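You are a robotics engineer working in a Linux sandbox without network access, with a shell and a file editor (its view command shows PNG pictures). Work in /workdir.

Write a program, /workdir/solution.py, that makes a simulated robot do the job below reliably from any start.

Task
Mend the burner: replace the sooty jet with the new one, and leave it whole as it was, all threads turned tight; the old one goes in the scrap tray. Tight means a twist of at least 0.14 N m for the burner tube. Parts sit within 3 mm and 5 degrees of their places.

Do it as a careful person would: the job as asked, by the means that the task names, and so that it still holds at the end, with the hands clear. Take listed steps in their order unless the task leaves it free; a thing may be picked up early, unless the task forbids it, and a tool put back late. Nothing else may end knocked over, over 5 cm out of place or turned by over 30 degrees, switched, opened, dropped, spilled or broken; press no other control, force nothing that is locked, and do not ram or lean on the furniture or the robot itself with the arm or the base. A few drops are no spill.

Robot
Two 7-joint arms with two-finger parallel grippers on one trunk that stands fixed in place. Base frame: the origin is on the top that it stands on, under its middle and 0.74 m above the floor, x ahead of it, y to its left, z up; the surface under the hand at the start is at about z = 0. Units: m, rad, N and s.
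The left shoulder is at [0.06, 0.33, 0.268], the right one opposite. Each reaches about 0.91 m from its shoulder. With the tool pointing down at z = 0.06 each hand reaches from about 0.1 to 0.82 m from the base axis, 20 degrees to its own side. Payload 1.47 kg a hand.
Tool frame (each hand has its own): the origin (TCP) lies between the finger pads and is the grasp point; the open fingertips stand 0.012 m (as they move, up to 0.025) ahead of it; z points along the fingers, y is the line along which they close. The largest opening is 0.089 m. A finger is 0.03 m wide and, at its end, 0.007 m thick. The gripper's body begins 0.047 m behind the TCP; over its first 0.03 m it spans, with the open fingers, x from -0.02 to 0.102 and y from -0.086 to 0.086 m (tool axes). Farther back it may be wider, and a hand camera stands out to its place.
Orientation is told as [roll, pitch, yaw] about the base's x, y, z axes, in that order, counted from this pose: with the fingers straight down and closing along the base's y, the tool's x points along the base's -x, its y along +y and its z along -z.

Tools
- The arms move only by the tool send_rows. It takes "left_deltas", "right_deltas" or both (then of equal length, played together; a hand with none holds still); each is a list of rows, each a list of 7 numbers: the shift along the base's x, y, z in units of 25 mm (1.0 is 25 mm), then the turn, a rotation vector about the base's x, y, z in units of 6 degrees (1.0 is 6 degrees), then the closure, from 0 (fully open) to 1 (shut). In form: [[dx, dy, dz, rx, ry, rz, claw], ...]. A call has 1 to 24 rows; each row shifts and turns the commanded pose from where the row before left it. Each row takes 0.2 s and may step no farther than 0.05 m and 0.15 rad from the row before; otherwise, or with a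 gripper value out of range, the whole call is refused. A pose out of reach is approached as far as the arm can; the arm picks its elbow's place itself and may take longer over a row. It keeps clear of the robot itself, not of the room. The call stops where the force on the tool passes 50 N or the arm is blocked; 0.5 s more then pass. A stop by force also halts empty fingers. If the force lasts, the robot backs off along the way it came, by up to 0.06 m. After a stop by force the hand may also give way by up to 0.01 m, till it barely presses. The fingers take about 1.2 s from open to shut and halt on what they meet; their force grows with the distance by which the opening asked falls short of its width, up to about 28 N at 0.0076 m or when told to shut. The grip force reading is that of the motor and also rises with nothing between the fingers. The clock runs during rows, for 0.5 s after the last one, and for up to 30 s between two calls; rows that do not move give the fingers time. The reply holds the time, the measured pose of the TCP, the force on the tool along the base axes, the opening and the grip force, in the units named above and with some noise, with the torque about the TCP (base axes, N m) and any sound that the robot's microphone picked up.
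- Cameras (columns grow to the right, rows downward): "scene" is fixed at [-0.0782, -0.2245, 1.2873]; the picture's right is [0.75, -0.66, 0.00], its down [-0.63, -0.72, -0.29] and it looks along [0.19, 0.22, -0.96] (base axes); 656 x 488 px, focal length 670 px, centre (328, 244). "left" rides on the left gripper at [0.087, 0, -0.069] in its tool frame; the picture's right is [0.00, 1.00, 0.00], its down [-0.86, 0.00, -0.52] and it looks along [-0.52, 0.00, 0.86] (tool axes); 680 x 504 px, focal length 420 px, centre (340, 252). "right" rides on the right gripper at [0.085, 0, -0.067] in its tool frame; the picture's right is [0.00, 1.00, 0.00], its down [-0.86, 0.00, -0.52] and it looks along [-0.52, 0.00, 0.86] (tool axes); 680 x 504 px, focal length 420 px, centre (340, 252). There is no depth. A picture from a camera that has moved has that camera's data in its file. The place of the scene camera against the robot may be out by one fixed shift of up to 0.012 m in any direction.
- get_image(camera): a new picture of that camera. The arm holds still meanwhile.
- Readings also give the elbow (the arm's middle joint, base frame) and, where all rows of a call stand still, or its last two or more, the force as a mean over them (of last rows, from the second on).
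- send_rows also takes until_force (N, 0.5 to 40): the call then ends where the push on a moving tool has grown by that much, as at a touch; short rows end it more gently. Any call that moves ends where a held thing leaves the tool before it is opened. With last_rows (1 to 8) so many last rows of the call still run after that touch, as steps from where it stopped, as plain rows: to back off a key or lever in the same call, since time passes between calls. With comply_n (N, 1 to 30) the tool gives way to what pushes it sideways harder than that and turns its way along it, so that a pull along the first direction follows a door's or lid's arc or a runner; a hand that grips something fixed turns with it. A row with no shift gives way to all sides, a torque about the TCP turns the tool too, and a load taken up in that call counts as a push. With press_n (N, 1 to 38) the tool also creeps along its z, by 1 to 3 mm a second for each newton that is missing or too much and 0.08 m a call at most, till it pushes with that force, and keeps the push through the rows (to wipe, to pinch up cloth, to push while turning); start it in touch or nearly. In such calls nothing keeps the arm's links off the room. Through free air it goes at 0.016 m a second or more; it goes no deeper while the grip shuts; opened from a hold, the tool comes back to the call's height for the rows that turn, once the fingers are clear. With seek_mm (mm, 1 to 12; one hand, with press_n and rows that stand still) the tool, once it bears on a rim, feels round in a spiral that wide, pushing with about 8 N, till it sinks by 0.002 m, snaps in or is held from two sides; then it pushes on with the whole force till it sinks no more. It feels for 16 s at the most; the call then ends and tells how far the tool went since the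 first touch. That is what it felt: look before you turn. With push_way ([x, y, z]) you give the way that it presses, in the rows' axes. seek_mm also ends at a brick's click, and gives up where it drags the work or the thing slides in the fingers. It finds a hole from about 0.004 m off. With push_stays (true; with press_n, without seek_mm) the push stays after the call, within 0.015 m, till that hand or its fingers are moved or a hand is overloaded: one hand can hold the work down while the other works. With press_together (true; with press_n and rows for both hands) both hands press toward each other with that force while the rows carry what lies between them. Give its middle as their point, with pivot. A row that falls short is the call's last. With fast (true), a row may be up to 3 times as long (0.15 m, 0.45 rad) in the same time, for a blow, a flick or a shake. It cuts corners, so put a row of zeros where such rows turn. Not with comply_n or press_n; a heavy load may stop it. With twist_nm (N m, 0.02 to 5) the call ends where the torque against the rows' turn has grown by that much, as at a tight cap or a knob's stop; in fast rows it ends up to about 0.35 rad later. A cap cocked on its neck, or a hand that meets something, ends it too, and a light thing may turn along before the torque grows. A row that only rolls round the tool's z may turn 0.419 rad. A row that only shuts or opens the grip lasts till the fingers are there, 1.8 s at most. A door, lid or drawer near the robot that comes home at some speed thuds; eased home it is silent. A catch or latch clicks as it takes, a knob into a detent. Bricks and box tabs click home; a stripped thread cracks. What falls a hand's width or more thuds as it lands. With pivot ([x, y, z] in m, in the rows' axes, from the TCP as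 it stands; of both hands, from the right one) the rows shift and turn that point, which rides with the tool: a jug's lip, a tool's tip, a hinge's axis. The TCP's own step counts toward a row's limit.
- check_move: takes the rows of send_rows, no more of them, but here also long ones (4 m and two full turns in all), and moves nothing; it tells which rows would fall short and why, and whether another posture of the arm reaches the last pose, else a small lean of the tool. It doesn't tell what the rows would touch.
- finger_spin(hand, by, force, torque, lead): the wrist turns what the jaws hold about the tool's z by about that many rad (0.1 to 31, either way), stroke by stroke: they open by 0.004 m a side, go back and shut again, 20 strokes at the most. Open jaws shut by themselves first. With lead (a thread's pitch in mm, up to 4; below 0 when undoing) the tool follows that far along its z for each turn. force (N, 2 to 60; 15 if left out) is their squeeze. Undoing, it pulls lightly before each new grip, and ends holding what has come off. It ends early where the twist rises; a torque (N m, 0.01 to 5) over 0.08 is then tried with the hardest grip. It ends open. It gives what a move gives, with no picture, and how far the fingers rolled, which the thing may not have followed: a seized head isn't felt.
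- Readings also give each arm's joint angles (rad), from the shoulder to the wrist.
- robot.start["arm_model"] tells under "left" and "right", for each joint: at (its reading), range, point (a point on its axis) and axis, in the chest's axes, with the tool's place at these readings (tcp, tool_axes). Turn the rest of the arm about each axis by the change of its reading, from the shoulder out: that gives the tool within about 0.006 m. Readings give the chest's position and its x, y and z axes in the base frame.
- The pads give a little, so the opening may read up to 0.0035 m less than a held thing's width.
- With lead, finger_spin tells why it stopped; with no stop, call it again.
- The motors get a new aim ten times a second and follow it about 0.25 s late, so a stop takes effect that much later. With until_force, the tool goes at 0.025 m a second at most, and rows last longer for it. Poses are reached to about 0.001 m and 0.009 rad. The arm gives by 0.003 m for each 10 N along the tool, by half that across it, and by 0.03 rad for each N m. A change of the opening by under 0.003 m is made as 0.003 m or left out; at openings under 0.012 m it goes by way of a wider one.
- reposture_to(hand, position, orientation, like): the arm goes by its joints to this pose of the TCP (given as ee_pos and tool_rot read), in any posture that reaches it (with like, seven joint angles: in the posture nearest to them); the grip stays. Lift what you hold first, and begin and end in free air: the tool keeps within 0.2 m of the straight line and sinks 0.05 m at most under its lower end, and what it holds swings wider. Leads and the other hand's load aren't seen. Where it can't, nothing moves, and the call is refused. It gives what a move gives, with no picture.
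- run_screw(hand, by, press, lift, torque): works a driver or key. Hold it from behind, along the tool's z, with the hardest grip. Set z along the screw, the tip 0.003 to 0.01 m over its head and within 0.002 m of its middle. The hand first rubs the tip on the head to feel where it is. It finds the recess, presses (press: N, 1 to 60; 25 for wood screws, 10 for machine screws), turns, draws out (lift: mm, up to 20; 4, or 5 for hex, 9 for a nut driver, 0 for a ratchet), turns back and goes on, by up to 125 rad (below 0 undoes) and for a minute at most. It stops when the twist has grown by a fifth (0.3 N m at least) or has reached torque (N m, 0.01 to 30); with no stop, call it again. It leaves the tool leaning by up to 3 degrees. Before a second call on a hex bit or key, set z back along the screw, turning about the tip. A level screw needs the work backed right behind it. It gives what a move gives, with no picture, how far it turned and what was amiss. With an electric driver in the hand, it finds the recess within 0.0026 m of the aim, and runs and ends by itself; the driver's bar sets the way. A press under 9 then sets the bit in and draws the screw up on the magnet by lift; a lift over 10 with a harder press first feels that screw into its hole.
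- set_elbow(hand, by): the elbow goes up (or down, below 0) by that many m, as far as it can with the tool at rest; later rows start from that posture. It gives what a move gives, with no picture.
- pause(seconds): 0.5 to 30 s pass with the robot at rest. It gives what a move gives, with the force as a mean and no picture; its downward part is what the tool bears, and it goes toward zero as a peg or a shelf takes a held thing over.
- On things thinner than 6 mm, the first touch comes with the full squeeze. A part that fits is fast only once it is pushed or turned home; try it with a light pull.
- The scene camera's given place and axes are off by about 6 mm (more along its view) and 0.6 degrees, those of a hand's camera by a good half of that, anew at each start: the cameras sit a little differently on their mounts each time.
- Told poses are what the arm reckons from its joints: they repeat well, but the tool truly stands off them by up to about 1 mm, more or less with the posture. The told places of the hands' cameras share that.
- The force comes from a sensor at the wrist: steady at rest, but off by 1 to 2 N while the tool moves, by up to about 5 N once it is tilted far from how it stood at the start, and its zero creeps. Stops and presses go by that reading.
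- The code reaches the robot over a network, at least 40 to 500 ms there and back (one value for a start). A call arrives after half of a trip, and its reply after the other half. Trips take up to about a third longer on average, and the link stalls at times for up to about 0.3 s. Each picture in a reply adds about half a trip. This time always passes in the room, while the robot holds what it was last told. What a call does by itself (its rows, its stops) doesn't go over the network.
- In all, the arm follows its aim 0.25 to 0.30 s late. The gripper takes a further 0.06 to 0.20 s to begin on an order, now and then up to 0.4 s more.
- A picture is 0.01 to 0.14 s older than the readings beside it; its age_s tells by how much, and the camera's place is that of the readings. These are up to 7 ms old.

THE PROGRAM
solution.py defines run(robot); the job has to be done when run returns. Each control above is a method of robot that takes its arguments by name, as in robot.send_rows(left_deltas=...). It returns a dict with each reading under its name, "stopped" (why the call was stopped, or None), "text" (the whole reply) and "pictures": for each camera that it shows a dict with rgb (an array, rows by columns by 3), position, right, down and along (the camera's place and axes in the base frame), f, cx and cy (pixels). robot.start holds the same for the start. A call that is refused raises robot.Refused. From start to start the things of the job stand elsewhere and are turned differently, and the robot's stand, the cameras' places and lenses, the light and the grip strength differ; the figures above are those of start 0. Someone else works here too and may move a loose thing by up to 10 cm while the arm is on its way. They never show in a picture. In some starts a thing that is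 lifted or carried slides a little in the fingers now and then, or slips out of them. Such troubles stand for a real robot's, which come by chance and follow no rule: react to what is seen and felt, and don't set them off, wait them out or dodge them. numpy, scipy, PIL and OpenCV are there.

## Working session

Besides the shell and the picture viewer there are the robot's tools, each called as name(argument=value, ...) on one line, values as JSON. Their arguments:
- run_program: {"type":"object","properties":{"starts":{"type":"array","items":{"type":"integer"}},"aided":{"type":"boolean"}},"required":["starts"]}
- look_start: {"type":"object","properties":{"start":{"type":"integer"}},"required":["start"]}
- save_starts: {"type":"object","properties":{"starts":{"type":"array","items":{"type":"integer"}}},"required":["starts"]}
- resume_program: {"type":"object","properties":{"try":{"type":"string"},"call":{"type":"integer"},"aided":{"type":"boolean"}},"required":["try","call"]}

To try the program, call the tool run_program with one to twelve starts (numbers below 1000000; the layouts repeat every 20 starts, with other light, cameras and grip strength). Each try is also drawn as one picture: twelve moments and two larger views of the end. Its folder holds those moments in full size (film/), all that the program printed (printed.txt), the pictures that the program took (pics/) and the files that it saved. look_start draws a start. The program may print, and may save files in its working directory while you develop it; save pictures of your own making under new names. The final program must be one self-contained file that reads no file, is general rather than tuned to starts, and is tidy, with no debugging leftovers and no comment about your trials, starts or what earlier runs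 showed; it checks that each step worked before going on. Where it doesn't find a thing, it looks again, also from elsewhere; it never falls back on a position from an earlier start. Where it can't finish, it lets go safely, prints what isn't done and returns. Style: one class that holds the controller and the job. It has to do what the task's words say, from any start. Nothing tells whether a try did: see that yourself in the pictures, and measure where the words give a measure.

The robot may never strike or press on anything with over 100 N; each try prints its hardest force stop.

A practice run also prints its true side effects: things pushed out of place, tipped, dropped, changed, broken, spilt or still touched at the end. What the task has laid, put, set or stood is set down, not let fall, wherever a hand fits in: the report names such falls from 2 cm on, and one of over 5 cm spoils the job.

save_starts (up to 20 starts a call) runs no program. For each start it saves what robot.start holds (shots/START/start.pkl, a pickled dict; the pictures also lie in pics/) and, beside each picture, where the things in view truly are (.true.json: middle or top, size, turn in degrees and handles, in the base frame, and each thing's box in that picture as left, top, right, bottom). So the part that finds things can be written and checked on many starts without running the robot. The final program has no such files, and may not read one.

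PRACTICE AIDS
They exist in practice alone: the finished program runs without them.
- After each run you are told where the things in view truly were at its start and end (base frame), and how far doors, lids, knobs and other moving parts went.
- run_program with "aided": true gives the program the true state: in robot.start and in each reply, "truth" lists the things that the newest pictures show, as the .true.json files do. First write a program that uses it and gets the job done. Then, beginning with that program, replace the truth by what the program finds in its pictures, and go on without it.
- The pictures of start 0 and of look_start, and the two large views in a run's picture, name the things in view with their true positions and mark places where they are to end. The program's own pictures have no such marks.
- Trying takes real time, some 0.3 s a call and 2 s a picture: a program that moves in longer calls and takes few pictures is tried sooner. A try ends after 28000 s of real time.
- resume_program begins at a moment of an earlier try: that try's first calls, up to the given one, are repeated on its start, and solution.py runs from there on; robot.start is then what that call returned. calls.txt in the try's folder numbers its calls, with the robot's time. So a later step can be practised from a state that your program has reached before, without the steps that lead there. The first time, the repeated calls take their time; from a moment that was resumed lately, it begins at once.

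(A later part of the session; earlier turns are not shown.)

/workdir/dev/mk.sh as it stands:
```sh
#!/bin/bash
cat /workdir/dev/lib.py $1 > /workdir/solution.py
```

```bash
cd /workdir; cut -c1-200 $(ls -d runs/* | tail -1)/printed.txt
```

```text
--- accuracy
[rows] t=28.3 right p=[0.2853, 0.0453, 0.1801] r=[  0.    0.2 -60.2] F=[-0.4, 0.0, -0.1] T=[0.0, -0.06, -0.01] op=0.0499 gf=0.0 stop=None q=[0.649, -0.054, 0.375, 2.243, 0.028, 0.948, -1.084]
[pause] t=29.9 right p=[0.2849, 0.0454, 0.1797] r=[  0.    0.2 -60.2] F=[-0.4, 0.1, -0.1] T=[-0.02, -0.07, -0.01] op=0.0499 gf=0.1 stop=None q=[0.649, -0.054, 0.375, 2.243, 0.028, 0.948, -1.082]
[rows] t=30.8 right p=[0.2849, 0.0454, 0.1797] r=[  0.    0.2 -60.2] F=[-0.3, 0.1, -0.1] T=[-0.01, -0.05, -0.01] op=0.0499 gf=0.0 stop=None q=[0.649, -0.054, 0.375, 2.243, 0.028, 0.948, -1.082]
[rows] t=31.6 right p=[0.2856, 0.0447, 0.1801] r=[  0.    0.2 -60.2] F=[-0.4, 0.2, -0.1] T=[-0.03, -0.07, -0.01] op=0.0499 gf=0.0 stop=None q=[0.649, -0.054, 0.375, 2.244, 0.028, 0.948, -1.086]
[rows] t=32.6 right p=[0.2862, 0.0456, 0.18] r=[  0.    0.2 -60.2] F=[-0.3, 0.0, 0.0] T=[0.0, -0.06, -0.01] op=0.0499 gf=0.1 stop=None q=[0.649, -0.051, 0.375, 2.239, 0.026, 0.948, -1.084]
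[rows] t=33.5 right p=[0.2861, 0.0455, 0.1799] r=[  0.    0.2 -60.2] F=[-0.3, 0.0, 0.0] T=[0.0, -0.05, -0.01] op=0.0499 gf=0.2 stop=None q=[0.649, -0.051, 0.375, 2.241, 0.026, 0.948, -1.084]
[pause] t=35.1 right p=[0.2861, 0.0455, 0.1799] r=[  0.    0.2 -60.2] F=[-0.2, 0.1, 0.0] T=[-0.02, -0.05, -0.01] op=0.0499 gf=0.1 stop=None q=[0.649, -0.051, 0.375, 2.241, 0.026, 0.948, -1.084]
[rows] t=36.1 right p=[0.2359, 0.095, 0.1798] r=[  0.   -0.3 -60.1] F=[-0.4, 0.0, -0.1] T=[0.02, -0.07, 0.0] op=0.0499 gf=0.1 stop=None q=[0.724, 0.028, 0.459, 2.157, -0.019, 0.963, -0.899]
[rows] t=37.2 right p=[0.236, 0.0948, 0.1799] r=[  0.   -0.2 -60.1] F=[-0.3, 0.0, -0.1] T=[0.0, -0.06, 0.0] op=0.0499 gf=0.0 stop=None q=[0.723, 0.026, 0.459, 2.159, -0.017, 0.962, -0.901]
[rows] t=38.6 right p=[0.2861, 0.045, 0.1798] r=[  0.   -0.2 -60.1] F=[-0.3, 0.2, -0.2] T=[-0.03, -0.05, 0.0] op=0.0499 gf=0.1 stop=None q=[0.644, -0.051, 0.382, 2.239, 0.019, 0.951, -1.079]
[pause] t=40.2 right p=[0.2861, 0.0451, 0.1798] r=[  0.   -0.2 -60.1] F=[-0.4, 0.2, -0.2] T=[-0.04, -0.06, 0.0] op=0.0499 gf=0.0 stop=None q=[0.644, -0.051, 0.382, 2.239, 0.019, 0.951, -1.079]
[rows] t=41.2 right p=[0.236, 0.0955, 0.1796] r=[  0.   -0.3 -60.1] F=[-0.3, 0.1, 0.1] T=[0.0, -0.06, 0.0] op=0.0499 gf=0.1 stop=None q=[0.717, 0.03, 0.466, 2.155, -0.021, 0.963, -0.897]
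[rows] t=42.3 right p=[0.2364, 0.0951, 0.1798] r=[  0.   -0.2 -60.1] F=[-0.2, -0.1, -0.2] T=[0.01, -0.05, 0.0] op=0.0499 gf=0.1 stop=None q=[0.717, 0.028, 0.464, 2.157, -0.019, 0.962, -0.901]
[rows] t=43.7 right p=[0.2866, 0.0453, 0.18] r=[  0.   -0.2 -60.1] F=[-0.3, 0.0, -0.2] T=[0.0, -0.06, -0.01] op=0.0499 gf=0.0 stop=None q=[0.637, -0.051, 0.387, 2.238, 0.019, 0.951, -1.08]
[pause] t=45.3 right p=[0.2864, 0.0453, 0.1799] r=[  0.   -0.2 -60.1] F=[-0.3, 0.2, -0.2] T=[-0.02, -0.06, -0.01] op=0.0499 gf=0.1 stop=None q=[0.637, -0.051, 0.387, 2.238, 0.019, 0.951, -1.079]
[rows] t=50.8 right p=[0.2837, 0.0449, 0.1793] r=[ 0.000e+00 -1.000e-01  1.402e+02] F=[-0.2, 0.1, -0.2] T=[-0.01, -0.03, 0.0] op=0.0499 gf=0.0 stop=None q=[0.552, -0.058, 0.476, 2.246, 0.035, 0.946, 1
[rows] t=52.0 right p=[0.2837, 0.0452, 0.18] r=[ 0.000e+00 -1.000e-01  1.199e+02] F=[-0.2, 0.3, -0.3] T=[-0.04, -0.04, 0.0] op=0.0499 gf=0.0 stop=None q=[0.538, -0.059, 0.489, 2.244, 0.035, 0.948, 2.0
[rows] t=52.9 right p=[0.2848, 0.0452, 0.18] r=[ -0.2   0.4 120.1] F=[-0.4, 0.0, -0.1] T=[-0.01, -0.07, -0.01] op=0.0499 gf=0.0 stop=None q=[0.538, -0.056, 0.49, 2.243, 0.024, 0.949, 2.059]
time_s: 52.9
left_ee_pos: [0.3676, 0.2813, 0.3155]
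left_tool_rot: [0.0, 0.0, 0.002]
left_wrist_force: [-0.1, -0.1, -0.1]
left_ft_torque: [0.02, -0.02, 0.01]
left_opening: 0.0888
left_grip_force: 0.0
left_joint angles: [0.658, -0.627, -0.368, 2.304, -0.215, 1.435, -2.756]
left_elbow: [-0.0331, 0.426, 0.534]
right_ee_pos: [0.2848, 0.0452, 0.18]
right_tool_rot: [-0.003, 0.007, 2.096]
right_wrist_force: [-0.4, 0.0, -0.1]
right_ft_torque: [-0.01, -0.07, -0.01]
right_opening: 0.0499
right_grip_force: 0.0
right_joint angles: [0.538, -0.056, 0.49, 2.243, 0.024, 0.949, 2.059]
right_elbow: [0.0729, -0.2938, 0.5629]
right joints allow a turn about the tool's z of: [0.873, -5.061]
chest position: [-0.0001, -0.0001, 0.268]
chest axes: [[1.0, 0.0, 0.0], [0.0, 1.0, 0.0], [0.0, 0.0, 1.0]]
```

```bash
cd /workdir; cat > dev/lib.py <<'E'
import numpy as np, cv2, json
from scipy.spatial.transform import Rotation as Rot
np.set_printoptions(suppress=True,precision=4,linewidth=200)
DOWN = np.diag([-1.0, 1.0, -1.0]); Z=np.array([0,0,1.])
def ori(yaw=0., pitch=0., roll=0.):
    return Rot.from_euler('xyz', [roll, pitch, yaw], degrees=True).as_matrix() @ DOWN
class X:
    def __init__(s, robot):
        s.r = robot; s.last = robot.start
        if 'right_ee_pos' not in s.last: s.last=robot.pause(seconds=0.5)
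        s.claw = {h: (1-s.last[h+'_opening']/0.0888 if s.last[h+'_grip_force']<5 else 1.0) for h in ('left','right')}
        s.cp={}; s.cR={}; s.quiet=False
        for h in s.claw: s.sync(h); s.claw[h]=float(np.clip(s.claw[h],0,1))
    def sync(s,h): s.cp[h]=s.pos(h); s.cR[h]=s.rot(h)
    def pos(s,h): return np.array(s.last[h+'_ee_pos'])
    def rot(s,h): return Rot.from_euler('xyz', s.last[h+'_tool_rot']).as_matrix() @ DOWN
    def show(s,tag,h):
        l=s.last
        extra=[x for x in l['text'].split('\n') if not x.startswith(('left_','right_','time_s','chest','right joints','left joints'))]
        if not s.quiet or extra:
            print(f"[{tag}] t={l['time_s']} {h[0]} p={np.array(l[h+'_ee_pos'])*1000} r={np.degrees(l[h+'_tool_rot']).round(1)} F={l[h+'_wrist_force']} T={l[h+'_ft_torque']} op={l[h+'_opening']*1000:.1f} gf={l[h+'_grip_force']}", ' | '.join(extra)[:200])
    def call(s,name,h,**k):
        s.last=getattr(s.r,name)(**k); s.show(name,h)
        if name!='pause': s.sync(h)
        return s.last
    def rows(s,h,rows,**k):
        for i in range(0,len(rows),24):
            part=[list(map(float,r)) for r in rows[i:i+24]]
            s.last=s.r.send_rows(**{h+'_deltas':part},**k)
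            s.show('rows',h)
            for r in part:
                s.cp[h]=s.cp[h]+np.array(r[:3])*0.025; s.cR[h]=Rot.from_rotvec(np.radians(r[3:6])*6).as_matrix()@s.cR[h]
            if s.last['stopped'] or 'press_n' in k or 'comply_n' in k or 'pivot' in k: s.sync(h)
            if s.last['stopped']: break
        return s.last
    def plan(s,h,p=None,R=None,step=0.03,astep=0.12,n=None):
        p0,R0=s.cp[h],s.cR[h]
        d=np.zeros(3) if p is None else np.array(p)-p0
        w=np.zeros(3) if R is None else Rot.from_matrix(R@R0.T).as_rotvec()
        n=n or int(max(1,np.ceil(np.linalg.norm(d)/step),np.ceil(np.linalg.norm(w)/astep)))
        return [[*(d/n/0.025),*(np.degrees(w)/n/6),s.claw[h]]]*n
    def move(s,h,p=None,R=None,step=0.03,astep=0.12,n=None,**k):
        return s.rows(h,s.plan(h,p,R,step,astep,n),**k)
    def by(s,h,d,**k): return s.move(h,s.cp[h]+np.array(d),**k)
    def turn(s,h,deg,dz=0.,rate=20,**k):
        n=int(np.ceil(abs(deg)/rate)); ax=-s.cR[h][:,2]
        return s.rows(h,[[*(ax*dz/n/0.025),*(ax*deg/n/6),s.claw[h]]]*n,**k)
    def grip(s,h,opening):
        s.claw[h]=float(np.clip(1-opening/0.0888,0,1))
        return s.rows(h,[[0,0,0,0,0,0,s.claw[h]]])
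    def pic(s,c):
        s.shot=s.r.get_image(camera=c)
        if 'truth' in s.shot: s.last['truth']=s.shot['truth']
        return s.shot['pictures'][c]
    def tell(s,*names):
        print('    TRUE',' ; '.join(f"{n} {t['centre']} yaw {t['yaw']} tilt {t['tilt']}" if t else n+' ?' for n in names for t in [s.truth(n)]))
    def truth(s,name=None):
        for x in s.last.get('truth',[]):
            if x['name']==name and 'centre' in x: return x
E
cat > dev/e5.py <<'E'
def run(robot):
    x=X(robot)
    h='right'
    B=np.array([0.285,0.045,0.])
    x.turn(h,-180)
    x.move(h,B+0.14*Z,ori(-240))
    x.grip(h,0)
    for i in range(6): x.turn(h,2,dz=0)
    x.tell('burner tube','bench burner')
    for i in range(3): x.turn(h,6,dz=0)
    x.turn(h,240,dz=0.001); x.tell('burner tube','bench burner')
    for k in range(3):
        x.grip(h,0.04); x.turn(h,-270); x.grip(h,0); x.turn(h,270,dz=0.001125); x.tell('burner tube','bench burner')
    x.grip(h,0.04); x.turn(h,-270); x.grip(h,0); x.turn(h,150,dz=0.000625)
    for i in range(10):
        x.turn(h,10,dz=0.00004); x.tell('burner tube','bench burner')
    x.by(h,[0,0,0.01],step=0.002,until_force=5); x.tell('burner tube','bench burner')
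    x.pic(h)
E
dev/mk.sh dev/e5.py
```

```text
(no output)
```

resume_program(try="runs/005_start0", call=19, aided=true)

```text
start 0: the program ran to its end; ended at 90 s after 41 calls; force stops 0; side effects: bn tube is still touched; picture: runs/008_start0/film.png
truly, at the start (base frame, m): wind shield middle [0.285, 0.045, 0.109], turned -90.0 degrees; new jet middle [0.113, -0.131, 0.006], turned -45.0 degrees; burner tube middle [0.285, 0.045, 0.104], turned -90.0 degrees; scrap tray top [0.215, 0.205, 0.004], turned -90.0 degrees; bench burner middle [0.285, 0.045, 0.038], turned -90.0 degrees; burner leaflet middle [0.538, 0.105, 0.133], turned -84.0 degrees; small gas can middle [0.265, -0.235, 0.07], turned -90.0 degrees; scrap tray middle [0.215, 0.205, 0.009], turned -90.0 degrees
truly, at the end (base frame, m): wind shield middle [0.369, -0.1, 0.051], turned -90.0 degrees; new jet middle [0.113, -0.131, 0.006], turned -45.0 degrees; burner tube middle [0.285, 0.044, 0.12], turned 161.0 degrees; scrap tray top [0.215, 0.205, 0.004], turned -90.0 degrees; bench burner middle [0.284, 0.044, 0.038], turned -62.0 degrees; scrap tray middle [0.215, 0.205, 0.009], turned -90.0 degrees; burner leaflet middle [0.538, 0.105, 0.133], turned -84.0 degrees; small gas can middle [0.265, -0.235, 0.07], turned -90.0 degrees
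.9] F=[-0.3, 0.1, -0.1] T=[-0.03, -0.05, -0.01] op=28.3 gf=28.3 
    TRUE burner tube [0.284, 0.044, 0.109] yaw 71.0 tilt 0 ; bench burner [0.284, 0.044, 0.038] yaw -62.0 tilt 0
[rows] t=80.9 r p=[284.4  44.8 145.3] r=[  0.2  -0.4 -70.3] F=[-0.2, 0.2, -0.1] T=[-0.07, -0.04, 0.0] op=28.3 gf=28.2 
    TRUE burner tube [0.284, 0.044, 0.109] yaw 81.0 tilt 0 ; bench burner [0.284, 0.044, 0.038] yaw -62.0 tilt 0
[rows] t=81.8 r p=[284.3  44.8 145.6] r=[  0.2  -0.4 -60.1] F=[-0.2, -0.1, -0.1] T=[-0.02, -0.03, -0.01] op=28.3 gf=27.9 
    TRUE burner tube [0.284, 0.044, 0.109] yaw 91.0 tilt 0 ; bench burner [0.284, 0.044, 0.038] yaw -62.0 tilt 0
[rows] t=82.6 r p=[284.3  44.8 145.5] r=[  0.2  -0.4 -50.1] F=[-0.1, 0.1, 0.0] T=[-0.03, -0.02, -0.01] op=28.3 gf=27.9 
    TRUE burner tube [0.284, 0.044, 0.109] yaw 101.0 tilt 0 ; bench burner [0.284, 0.044, 0.038] yaw -62.0 tilt 0
[rows] t=83.5 r p=[284.5  44.9 145.4] r=[  0.   -0.5 -40.1] F=[-0.8, -1.0, -0.3] T=[-0.13, 0.01, 0.0] op=28.3 gf=28.1 
    TRUE burner tube [0.285, 0.044, 0.109] yaw 111.0 tilt 0 ; bench burner [0.284, 0.044, 0.038] yaw -62.0 tilt 0
[rows] t=84.4 r p=[284.4  44.9 145.4] r=[  0.   -0.4 -30. ] F=[-0.4, 0.2, -0.1] T=[-0.1, -0.05, 0.0] op=28.3 gf=28.5 
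    TRUE burner tube [0.284, 0.044, 0.109] yaw 121.0 tilt 0 ; bench burner [0.284, 0.044, 0.038] yaw -62.0 tilt 0
[rows] t=85.3 r p=[284.8  44.6 145.8] r=[  0.1  -0.3 -20. ] F=[0.2, 0.1, 0.1] T=[-0.03, 0.05, 0.0] op=28.3 gf=27.9 
    TRUE burner tube [0.285, 0.044, 0.109] yaw 131.0 tilt 0 ; bench burner [0.284, 0.044, 0.038] yaw -62.0 tilt 0
[rows] t=86.1 r p=[284.8  44.7 146. ] r=[  0.   -0.3 -10.2] F=[-0.1, 0.2, -0.1] T=[-0.03, -0.02, -0.01] op=28.3 gf=28.0 
    TRUE burner tube [0.285, 0.044, 0.11] yaw 141.0 tilt 0 ; bench burner [0.284, 0.044, 0.038] yaw -62.0 tilt 0
[rows] t=86.9 r p=[284.7  44.7 145.9] r=[ 0.  -0.3  0.1] F=[-0.3, 0.4, -0.1] T=[-0.06, -0.05, -0.01] op=28.3 gf=27.9 
    TRUE burner tube [0.285, 0.044, 0.11] yaw 151.0 tilt 0 ; bench burner [0.284, 0.044, 0.038] yaw -62.0 tilt 0
[rows] t=87.8 r p=[284.7  44.8 145.5] r=[ 0.  -0.3 10. ] F=[-0.2, 0.3, -0.3] T=[-0.05, -0.03, 0.0] op=28.3 gf=27.1 
    TRUE burner tube [0.285, 0.044, 0.109] yaw 161.0 tilt 0 ; bench burner [0.284, 0.044, 0.038] yaw -62.0 tilt 0
[rows] t=89.6 r p=[284.7  44.9 156.3] r=[ 0.1 -0.3  9.9] F=[-0.1, 0.4, -1.3] T=[-0.07, -0.03, -0.01] op=28.3 gf=27.8 
    TRUE burner tube [0.285, 0.044, 0.12] yaw 161.0 tilt 0 ; bench burner [0.284, 0.044, 0.038] yaw -62.0 tilt 0
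```

```bash
cd /workdir; cut -c1-200 $(ls -d runs/* | tail -1)/printed.txt
```

```text
[rows] t=29.6 r p=[284.9  44.9 139.5] r=[  0.1  -0.4 119.5] F=[-0.1, 0.2, 0.0] T=[-0.03, -0.03, 0.0] op=49.9 gf=0.0 
[rows] t=30.4 r p=[284.9  45.  139.5] r=[  0.1  -0.4 119.8] F=[-0.2, 0.2, -0.1] T=[-0.03, -0.05, 0.0] op=49.9 gf=0.0 
[rows] t=32.1 r p=[285.2  45.1 139.6] r=[  0.1  -0.4 119.9] F=[0.8, 0.7, -0.1] T=[-0.02, -0.05, 0.02] op=28.3 gf=27.9 
[rows] t=32.9 r p=[285.2  45.1 139.6] r=[  0.1  -0.4 121.5] F=[-0.4, 0.5, 0.1] T=[-0.03, -0.06, -0.25] op=28.3 gf=27.8 
[rows] t=33.7 r p=[285.2  45.1 139.6] r=[  0.1  -0.4 123.4] F=[-0.5, 0.4, 0.0] T=[-0.03, -0.07, -0.24] op=28.3 gf=28.2 
[rows] t=34.6 r p=[285.2  45.1 139.6] r=[  0.1  -0.4 125.4] F=[-0.3, 0.5, -0.1] T=[-0.04, -0.04, -0.24] op=28.3 gf=28.5 
[rows] t=35.4 r p=[285.2  45.1 139.7] r=[  0.1  -0.4 127.5] F=[-0.3, 0.2, 0.0] T=[-0.01, -0.05, -0.22] op=28.3 gf=27.7 
[rows] t=36.3 r p=[285.3  45.1 139.7] r=[  0.1  -0.4 129.5] F=[-0.6, 0.4, 0.0] T=[-0.02, -0.1, -0.21] op=28.3 gf=27.9 
[rows] t=37.1 r p=[285.3  45.1 139.7] r=[  0.1  -0.4 131.8] F=[-0.3, 0.5, 0.1] T=[-0.05, -0.04, -0.2] op=28.3 gf=27.6 
    TRUE burner tube [0.285, 0.045, 0.104] yaw -78.0 tilt 0 ; bench burner [0.285, 0.045, 0.038] yaw -90.0 tilt 0
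[rows] t=38.0 r p=[285.3  45.2 139.7] r=[  0.1  -0.4 137.8] F=[-0.3, 0.2, 0.1] T=[0.0, -0.04, -0.14] op=28.3 gf=27.8 
[rows] t=38.9 r p=[285.4  45.3 139.7] r=[  0.   -0.4 144. ] F=[-0.4, 0.0, 0.0] T=[0.02, -0.06, -0.06] op=28.3 gf=27.7 
[rows] t=39.7 r p=[284.9  45.3 139.9] r=[  0.   -0.4 150. ] F=[-0.1, 0.9, -0.2] T=[-0.01, -0.03, -0.02] op=28.3 gf=27.7 
[rows] t=42.8 r p=[283.8  44.7 141. ] r=[ 0.3 -0.2 30.5] F=[-3.1, 0.0, 1.4] T=[0.01, -0.08, -0.04] op=28.3 gf=28.0 
    TRUE burner tube [0.284, 0.045, 0.106] yaw -179.0 tilt 0 ; bench burner [0.284, 0.045, 0.038] yaw -88.0 tilt 0
[rows] t=44.0 r p=[285.2  44.8 140.9] r=[ 0.3 -0.1 30. ] F=[-0.4, 0.1, -0.2] T=[-0.01, -0.07, -0.01] op=40.4 gf=0.1 
[rows] t=47.5 r p=[284.8  44.7 140.8] r=[  0.1   0.  119.7] F=[-0.2, 0.3, 0.1] T=[-0.05, -0.04, 0.0] op=40.4 gf=0.0 
[rows] t=48.7 r p=[284.4  44.5 140.9] r=[  0.2   0.  119.9] F=[-1.8, -0.7, 0.3] T=[-0.05, -0.01, 0.01] op=28.3 gf=28.1 
[rows] t=52.1 r p=[285.2  44.8 142.2] r=[-0.1 -0.2 30.2] F=[1.6, -1.8, -0.1] T=[-0.02, -0.11, -0.02] op=28.3 gf=27.8 
    TRUE burner tube [0.286, 0.044, 0.107] yaw 91.0 tilt 0 ; bench burner [0.286, 0.044, 0.038] yaw -84.0 tilt 0
[rows] t=53.4 r p=[284.6  45.5 142.3] r=[-0.1 -0.2 30.3] F=[-0.2, 0.1, -0.1] T=[-0.01, -0.04, -0.01] op=40.4 gf=0.1 
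[rows] t=56.8 r p=[285.1  45.  142.2] r=[  0.1  -0.4 119.6] F=[-0.1, 0.3, -0.1] T=[-0.04, -0.03, 0.0] op=40.4 gf=0.0 
[rows] t=58.3 r p=[285.6  45.2 142.2] r=[  0.1  -0.4 119.7] F=[1.9, 1.7, -0.1] T=[-0.07, -0.04, 0.0] op=28.3 gf=28.1 
[rows] t=61.7 r p=[284.3  44.7 143.2] r=[ 0.3 -0.2 29.8] F=[-2.4, -1.1, -0.3] T=[-0.05, -0.05, -0.03] op=28.3 gf=27.3 
    TRUE burner tube [0.283, 0.044, 0.108] yaw 1.0 tilt 0 ; bench burner [0.283, 0.044, 0.038] yaw -74.0 tilt 0
[rows] t=63.0 r p=[284.8  45.  143.7] r=[ 0.3 -0.1 29.9] F=[-0.2, 0.2, -0.1] T=[-0.03, -0.04, -0.01] op=40.4 gf=0.1 
[rows] t=66.4 r p=[284.7  44.8 143.5] r=[  0.   -0.3 119.7] F=[-0.5, 0.2, 0.1] T=[-0.02, -0.08, 0.0] op=40.4 gf=0.1 
[rows] t=67.6 r p=[283.6  44.6 143.6] r=[  0.   -0.3 119.8] F=[-2.7, -1.5, 1.1] T=[-0.01, -0.06, 0.01] op=28.3 gf=27.7 
[rows] t=71.1 r p=[284.3  44.6 144.4] r=[-0.1 -0.3 30. ] F=[-0.7, -0.8, -0.9] T=[0.04, -0.08, 0.01] op=28.3 gf=28.1 
    TRUE burner tube [0.284, 0.044, 0.109] yaw -89.0 tilt 0 ; bench burner [0.284, 0.044, 0.038] yaw -62.0 tilt 0
[rows] t=72.3 r p=[284.8  44.9 145. ] r=[-0.1 -0.2 30. ] F=[-0.2, 0.0, -0.1] T=[-0.01, -0.04, 0.0] op=40.4 gf=0.1 
[rows] t=75.8 r p=[285.2  45.  145.4] r=[  0.1  -0.3 119.9] F=[-0.1, 0.3, -0.2] T=[-0.04, -0.02, 0.0] op=40.4 gf=0.0 
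[rows] t=77.0 r p=[284.3  44.5 145.1] r=[  0.2  -0.3 120. ] F=[-2.3, -1.2, 0.8] T=[-0.08, -0.02, 0.0] op=28.3 gf=27.7 
[rows] t=79.3 r p=[284.1  45.  146.2] r=[  0.2  -0.4 -90.2] F=[0.0, 0.0, -0.1] T=[-0.03, -0.02, 0.0] op=28.3 gf=27.7 
[rows] t=80.1 r p=[284.2  45.  145.7] r=[  0.2  -0.4 -79.9] F=[-0.3, 0.1, -0.1] T=[-0.03, -0.05, -0.01] op=28.3 gf=28.3 
    TRUE burner tube [0.284, 0.044, 0.109] yaw 71.0 tilt 0 ; bench burner [0.284, 0.044, 0.038] yaw -62.0 tilt 0
[rows] t=80.9 r p=[284.4  44.8 145.3] r=[  0.2  -0.4 -70.3] F=[-0.2, 0.2, -0.1] T=[-0.07, -0.04, 0.0] op=28.3 gf=28.2 
    TRUE burner tube [0.284, 0.044, 0.109] yaw 81.0 tilt 0 ; bench burner [0.284, 0.044, 0.038] yaw -62.0 tilt 0
[rows] t=81.8 r p=[284.3  44.8 145.6] r=[  0.2  -0.4 -60.1] F=[-0.2, -0.1, -0.1] T=[-0.02, -0.03, -0.01] op=28.3 gf=27.9 
    TRUE burner tube [0.284, 0.044, 0.109] yaw 91.0 tilt 0 ; bench burner [0.284, 0.044, 0.038] yaw -62.0 tilt 0
[rows] t=82.6 r p=[284.3  44.8 145.5] r=[  0.2  -0.4 -50.1] F=[-0.1, 0.1, 0.0] T=[-0.03, -0.02, -0.01] op=28.3 gf=27.9 
    TRUE burner tube [0.284, 0.044, 0.109] yaw 101.0 tilt 0 ; bench burner [0.284, 0.044, 0.038] yaw -62.0 tilt 0
[rows] t=83.5 r p=[284.5  44.9 145.4] r=[  0.   -0.5 -40.1] F=[-0.8, -1.0, -0.3] T=[-0.13, 0.01, 0.0] op=28.3 gf=28.1 
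    TRUE burner tube [0.285, 0.044, 0.109] yaw 111.0 tilt 0 ; bench burner [0.284, 0.044, 0.038] yaw -62.0 tilt 0
[rows] t=84.4 r p=[284.4  44.9 145.4] r=[  0.   -0.4 -30. ] F=[-0.4, 0.2, -0.1] T=[-0.1, -0.05, 0.0] op=28.3 gf=28.5 
    TRUE burner tube [0.284, 0.044, 0.109] yaw 121.0 tilt 0 ; bench burner [0.284, 0.044, 0.038] yaw -62.0 tilt 0
[rows] t=85.3 r p=[284.8  44.6 145.8] r=[  0.1  -0.3 -20. ] F=[0.2, 0.1, 0.1] T=[-0.03, 0.05, 0.0] op=28.3 gf=27.9 
    TRUE burner tube [0.285, 0.044, 0.109] yaw 131.0 tilt 0 ; bench burner [0.284, 0.044, 0.038] yaw -62.0 tilt 0
[rows] t=86.1 r p=[284.8  44.7 146. ] r=[  0.   -0.3 -10.2] F=[-0.1, 0.2, -0.1] T=[-0.03, -0.02, -0.01] op=28.3 gf=28.0 
    TRUE burner tube [0.285, 0.044, 0.11] yaw 141.0 tilt 0 ; bench burner [0.284, 0.044, 0.038] yaw -62.0 tilt 0
[rows] t=86.9 r p=[284.7  44.7 145.9] r=[ 0.  -0.3  0.1] F=[-0.3, 0.4, -0.1] T=[-0.06, -0.05, -0.01] op=28.3 gf=27.9 
    TRUE burner tube [0.285, 0.044, 0.11] yaw 151.0 tilt 0 ; bench burner [0.284, 0.044, 0.038] yaw -62.0 tilt 0
[rows] t=87.8 r p=[284.7  44.8 145.5] r=[ 0.  -0.3 10. ] F=[-0.2, 0.3, -0.3] T=[-0.05, -0.03, 0.0] op=28.3 gf=27.1 
    TRUE burner tube [0.285, 0.044, 0.109] yaw 161.0 tilt 0 ; bench burner [0.284, 0.044, 0.038] yaw -62.0 tilt 0
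[rows] t=89.6 r p=[284.7  44.9 156.3] r=[ 0.1 -0.3  9.9] F=[-0.1, 0.4, -1.3] T=[-0.07, -0.03, -0.01] op=28.3 gf=27.8 
    TRUE burner tube [0.285, 0.044, 0.12] yaw 161.0 tilt 0 ; bench burner [0.284, 0.044, 0.038] yaw -62.0 tilt 0
```

```bash
cd /workdir; tail -3 runs/008_start0/calls.txt; cat > dev/e6.py <<'E'
def run(robot):
    x=X(robot)
    h='right'
    B=np.array([0.2845,0.044,0.])
    x.by(h,[0,0,0.045],step=0.01)
    P=np.array([0.36,-0.01-0.0,0]); P=np.array([0.15,0.0,0])
    x.move(h,P+0.2*Z,ori(-90))
    x.move(h,P+0.085*Z)
    x.move(h,P+0.06*Z,step=0.003,until_force=3)
    x.grip(h,0.045); x.by(h,[0,0,0.08]); x.pic(h); x.tell('burner tube')
    x.move(h,B+0.14*Z,ori(0)); x.pic(h); x.tell('sooty jet','bench burner')
    x.move(h,B+0.13*Z,ori(-90)); x.pic(h)
    x.grip(h,0.025)
    x.move(h,B+0.106*Z,ori(-122),step=0.01); x.pic(h)
    x.grip(h,0); x.pic(h); x.tell('sooty jet','bench burner')
    for i in range(8): x.turn(h,4); x.tell('sooty jet','bench burner')
    x.turn(h,88,dz=0.0003,rate=10); x.tell('sooty jet','bench burner')
    for k in range(12):
        x.quiet=True
        x.grip(h,0.02); x.turn(h,-120); x.grip(h,0); x.quiet=False
        x.turn(h,120,dz=0.0003,rate=10); x.tell('sooty jet','bench burner')
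        x.by(h,[0,0,0.001],n=1); f=x.last['right_wrist_force'][2]
        if f>-1.0:
            x.by(h,[0,0,0.002],n=1); f=x.last['right_wrist_force'][2]
            if f>-1.0: break
            x.by(h,[0,0,-0.002],n=1)
        x.by(h,[0,0,-0.001],n=1)
    x.by(h,[0,0,0.02],step=0.002,until_force=4); x.tell('sooty jet','bench burner')
    x.pic(h)
E
dev/mk.sh dev/e6.py
```

```text
58 87.8 s send_rows
59 89.6 s send_rows
60 89.7 s get_image
```

resume_program(try="runs/008_start0", call=59, aided=true)

```text
start 0: the program ran to its end; ended at 259 s after 111 calls; force stops 0; side effects: bn jet old is still touched; picture: runs/009_start0/film.png
truly, at the start (base frame, m): wind shield middle [0.285, 0.045, 0.109], turned -90.0 degrees; new jet middle [0.113, -0.131, 0.006], turned -45.0 degrees; burner tube middle [0.285, 0.045, 0.104], turned -90.0 degrees; scrap tray top [0.215, 0.205, 0.004], turned -90.0 degrees; bench burner middle [0.285, 0.045, 0.038], turned -90.0 degrees; burner leaflet middle [0.538, 0.105, 0.133], turned -84.0 degrees; small gas can middle [0.265, -0.235, 0.07], turned -90.0 degrees; scrap tray middle [0.215, 0.205, 0.009], turned -90.0 degrees
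truly, at the end (base frame, m): wind shield middle [0.369, -0.1, 0.051], turned -90.0 degrees; new jet middle [0.113, -0.131, 0.006], turned -45.0 degrees; burner tube middle [0.15, 0.0, 0.04], turned 62.0 degrees; sooty jet middle [0.285, 0.044, 0.082], turned 60.0 degrees; scrap tray top [0.215, 0.205, 0.004], turned -90.0 degrees; bench burner middle [0.285, 0.043, 0.038], turned -58.0 degrees; scrap tray middle [0.215, 0.205, 0.009], turned -90.0 degrees; burner leaflet middle [0.538, 0.105, 0.133], turned -84.0 degrees; small gas can middle [0.265, -0.235, 0.07], turned -90.0 degrees
284, 0.044, 0.038] yaw -58.0 tilt 0
[rows] t=222.8 r p=[283.7  44.4 106.2] r=[-0.1  0.1 -2.2] F=[-0.7, -0.8, -1.9] T=[0.0, 0.03, 0.01] op=13.7 gf=27.7 
[rows] t=223.7 r p=[284.2  44.9 106.2] r=[ 0.   0.1 -2.3] F=[-0.2, -0.3, 0.0] T=[-0.02, 0.03, 0.0] op=13.7 gf=28.3 
[rows] t=232.1 r p=[284.6  44.9 105.6] r=[-0.1  0.  -2. ] F=[0.2, 0.3, 0.2] T=[0.02, -0.06, 0.03] op=13.7 gf=27.8 
    TRUE sooty jet [0.285, 0.044, 0.081] yaw 180.0 tilt 2 ; bench burner [0.285, 0.045, 0.038] yaw -58.0 tilt 0
[rows] t=232.9 r p=[284.2  44.2 105.7] r=[-0.1  0.  -2.2] F=[0.8, 1.4, 0.2] T=[0.04, -0.08, 0.01] op=13.7 gf=27.7 
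[rows] t=233.8 r p=[284.7  44.4 106.4] r=[-0.2  0.1 -2.2] F=[-0.2, 0.1, -3.4] T=[0.0, -0.04, 0.0] op=13.7 gf=27.3 
[rows] t=234.6 r p=[284.6  44.3 105.9] r=[-0.1  0.1 -2.2] F=[-0.3, 0.0, 0.1] T=[0.02, -0.03, 0.0] op=13.7 gf=27.4 
[rows] t=235.5 r p=[284.3  44.5 105.9] r=[-0.1  0.1 -2.2] F=[-1.0, -1.0, 0.0] T=[0.0, 0.0, 0.01] op=13.7 gf=27.7 
[rows] t=243.0 r p=[284.   44.9 106.3] r=[ 0.1  0.2 -2. ] F=[-0.3, -0.2, 0.4] T=[0.03, -0.06, 0.01] op=13.9 gf=27.6 
    TRUE sooty jet [0.284, 0.044, 0.081] yaw -60.0 tilt 1 ; bench burner [0.284, 0.044, 0.038] yaw -58.0 tilt 0
[rows] t=244.7 r p=[283.3  44.2 106.4] r=[ 0.1  0.2 -2.1] F=[0.1, 0.1, -2.3] T=[0.07, -0.05, 0.01] op=13.9 gf=28.0 
[rows] t=245.5 r p=[283.5  44.4 106.5] r=[ 0.   0.2 -2.1] F=[-1.8, -2.3, 0.3] T=[-0.05, 0.01, 0.0] op=13.9 gf=28.1 
[rows] t=253.7 r p=[283.1  44.2 105.8] r=[ 0.1  0.2 -1.9] F=[-3.6, -0.4, 1.9] T=[-0.06, 0.08, -0.02] op=13.7 gf=28.2 
    TRUE sooty jet [0.284, 0.044, 0.081] yaw 60.0 tilt 1 ; bench burner [0.284, 0.044, 0.038] yaw -58.0 tilt 0
[rows] t=254.5 r p=[283.1  44.1 105.8] r=[ 0.2  0.1 -1.8] F=[-2.8, 1.1, 0.1] T=[-0.01, 0.07, 0.0] op=13.7 gf=28.0 
[rows] t=255.4 r p=[283.4  43.7 105.9] r=[ 0.1  0.  -2.2] F=[-0.6, 0.2, -5.3] T=[-0.02, -0.08, 0.01] op=13.7 gf=28.2 
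[rows] t=257.0 r p=[284.2  44.  105.9] r=[ 0.1 -0.1 -2.2] F=[-0.4, -0.2, -0.6] T=[-0.02, -0.04, 0.01] op=13.7 gf=27.9 
[rows] t=257.8 r p=[284.4  44.4 105.9] r=[ 0.2 -0.1 -2.2] F=[-0.4, 0.1, -1.1] T=[-0.01, -0.06, 0.0] op=13.7 gf=27.5 
[rows] t=259.1 r p=[284.3  44.  106.2] r=[ 0.2 -0.1 -2.2] F=[0.0, 0.1, -6.0] T=[0.01, -0.01, 0.0] op=13.7 gf=27.5 stopped in row 3 (right hand): the force on the tool changed by as much as was asked; the commanded pose now lies on the row's line, as far along as the tool got
    TRUE sooty jet [0.285, 0.044, 0.082] yaw 60.0 tilt 2 ; bench burner [0.285, 0.043, 0.038] yaw -58.0 tilt 0
```

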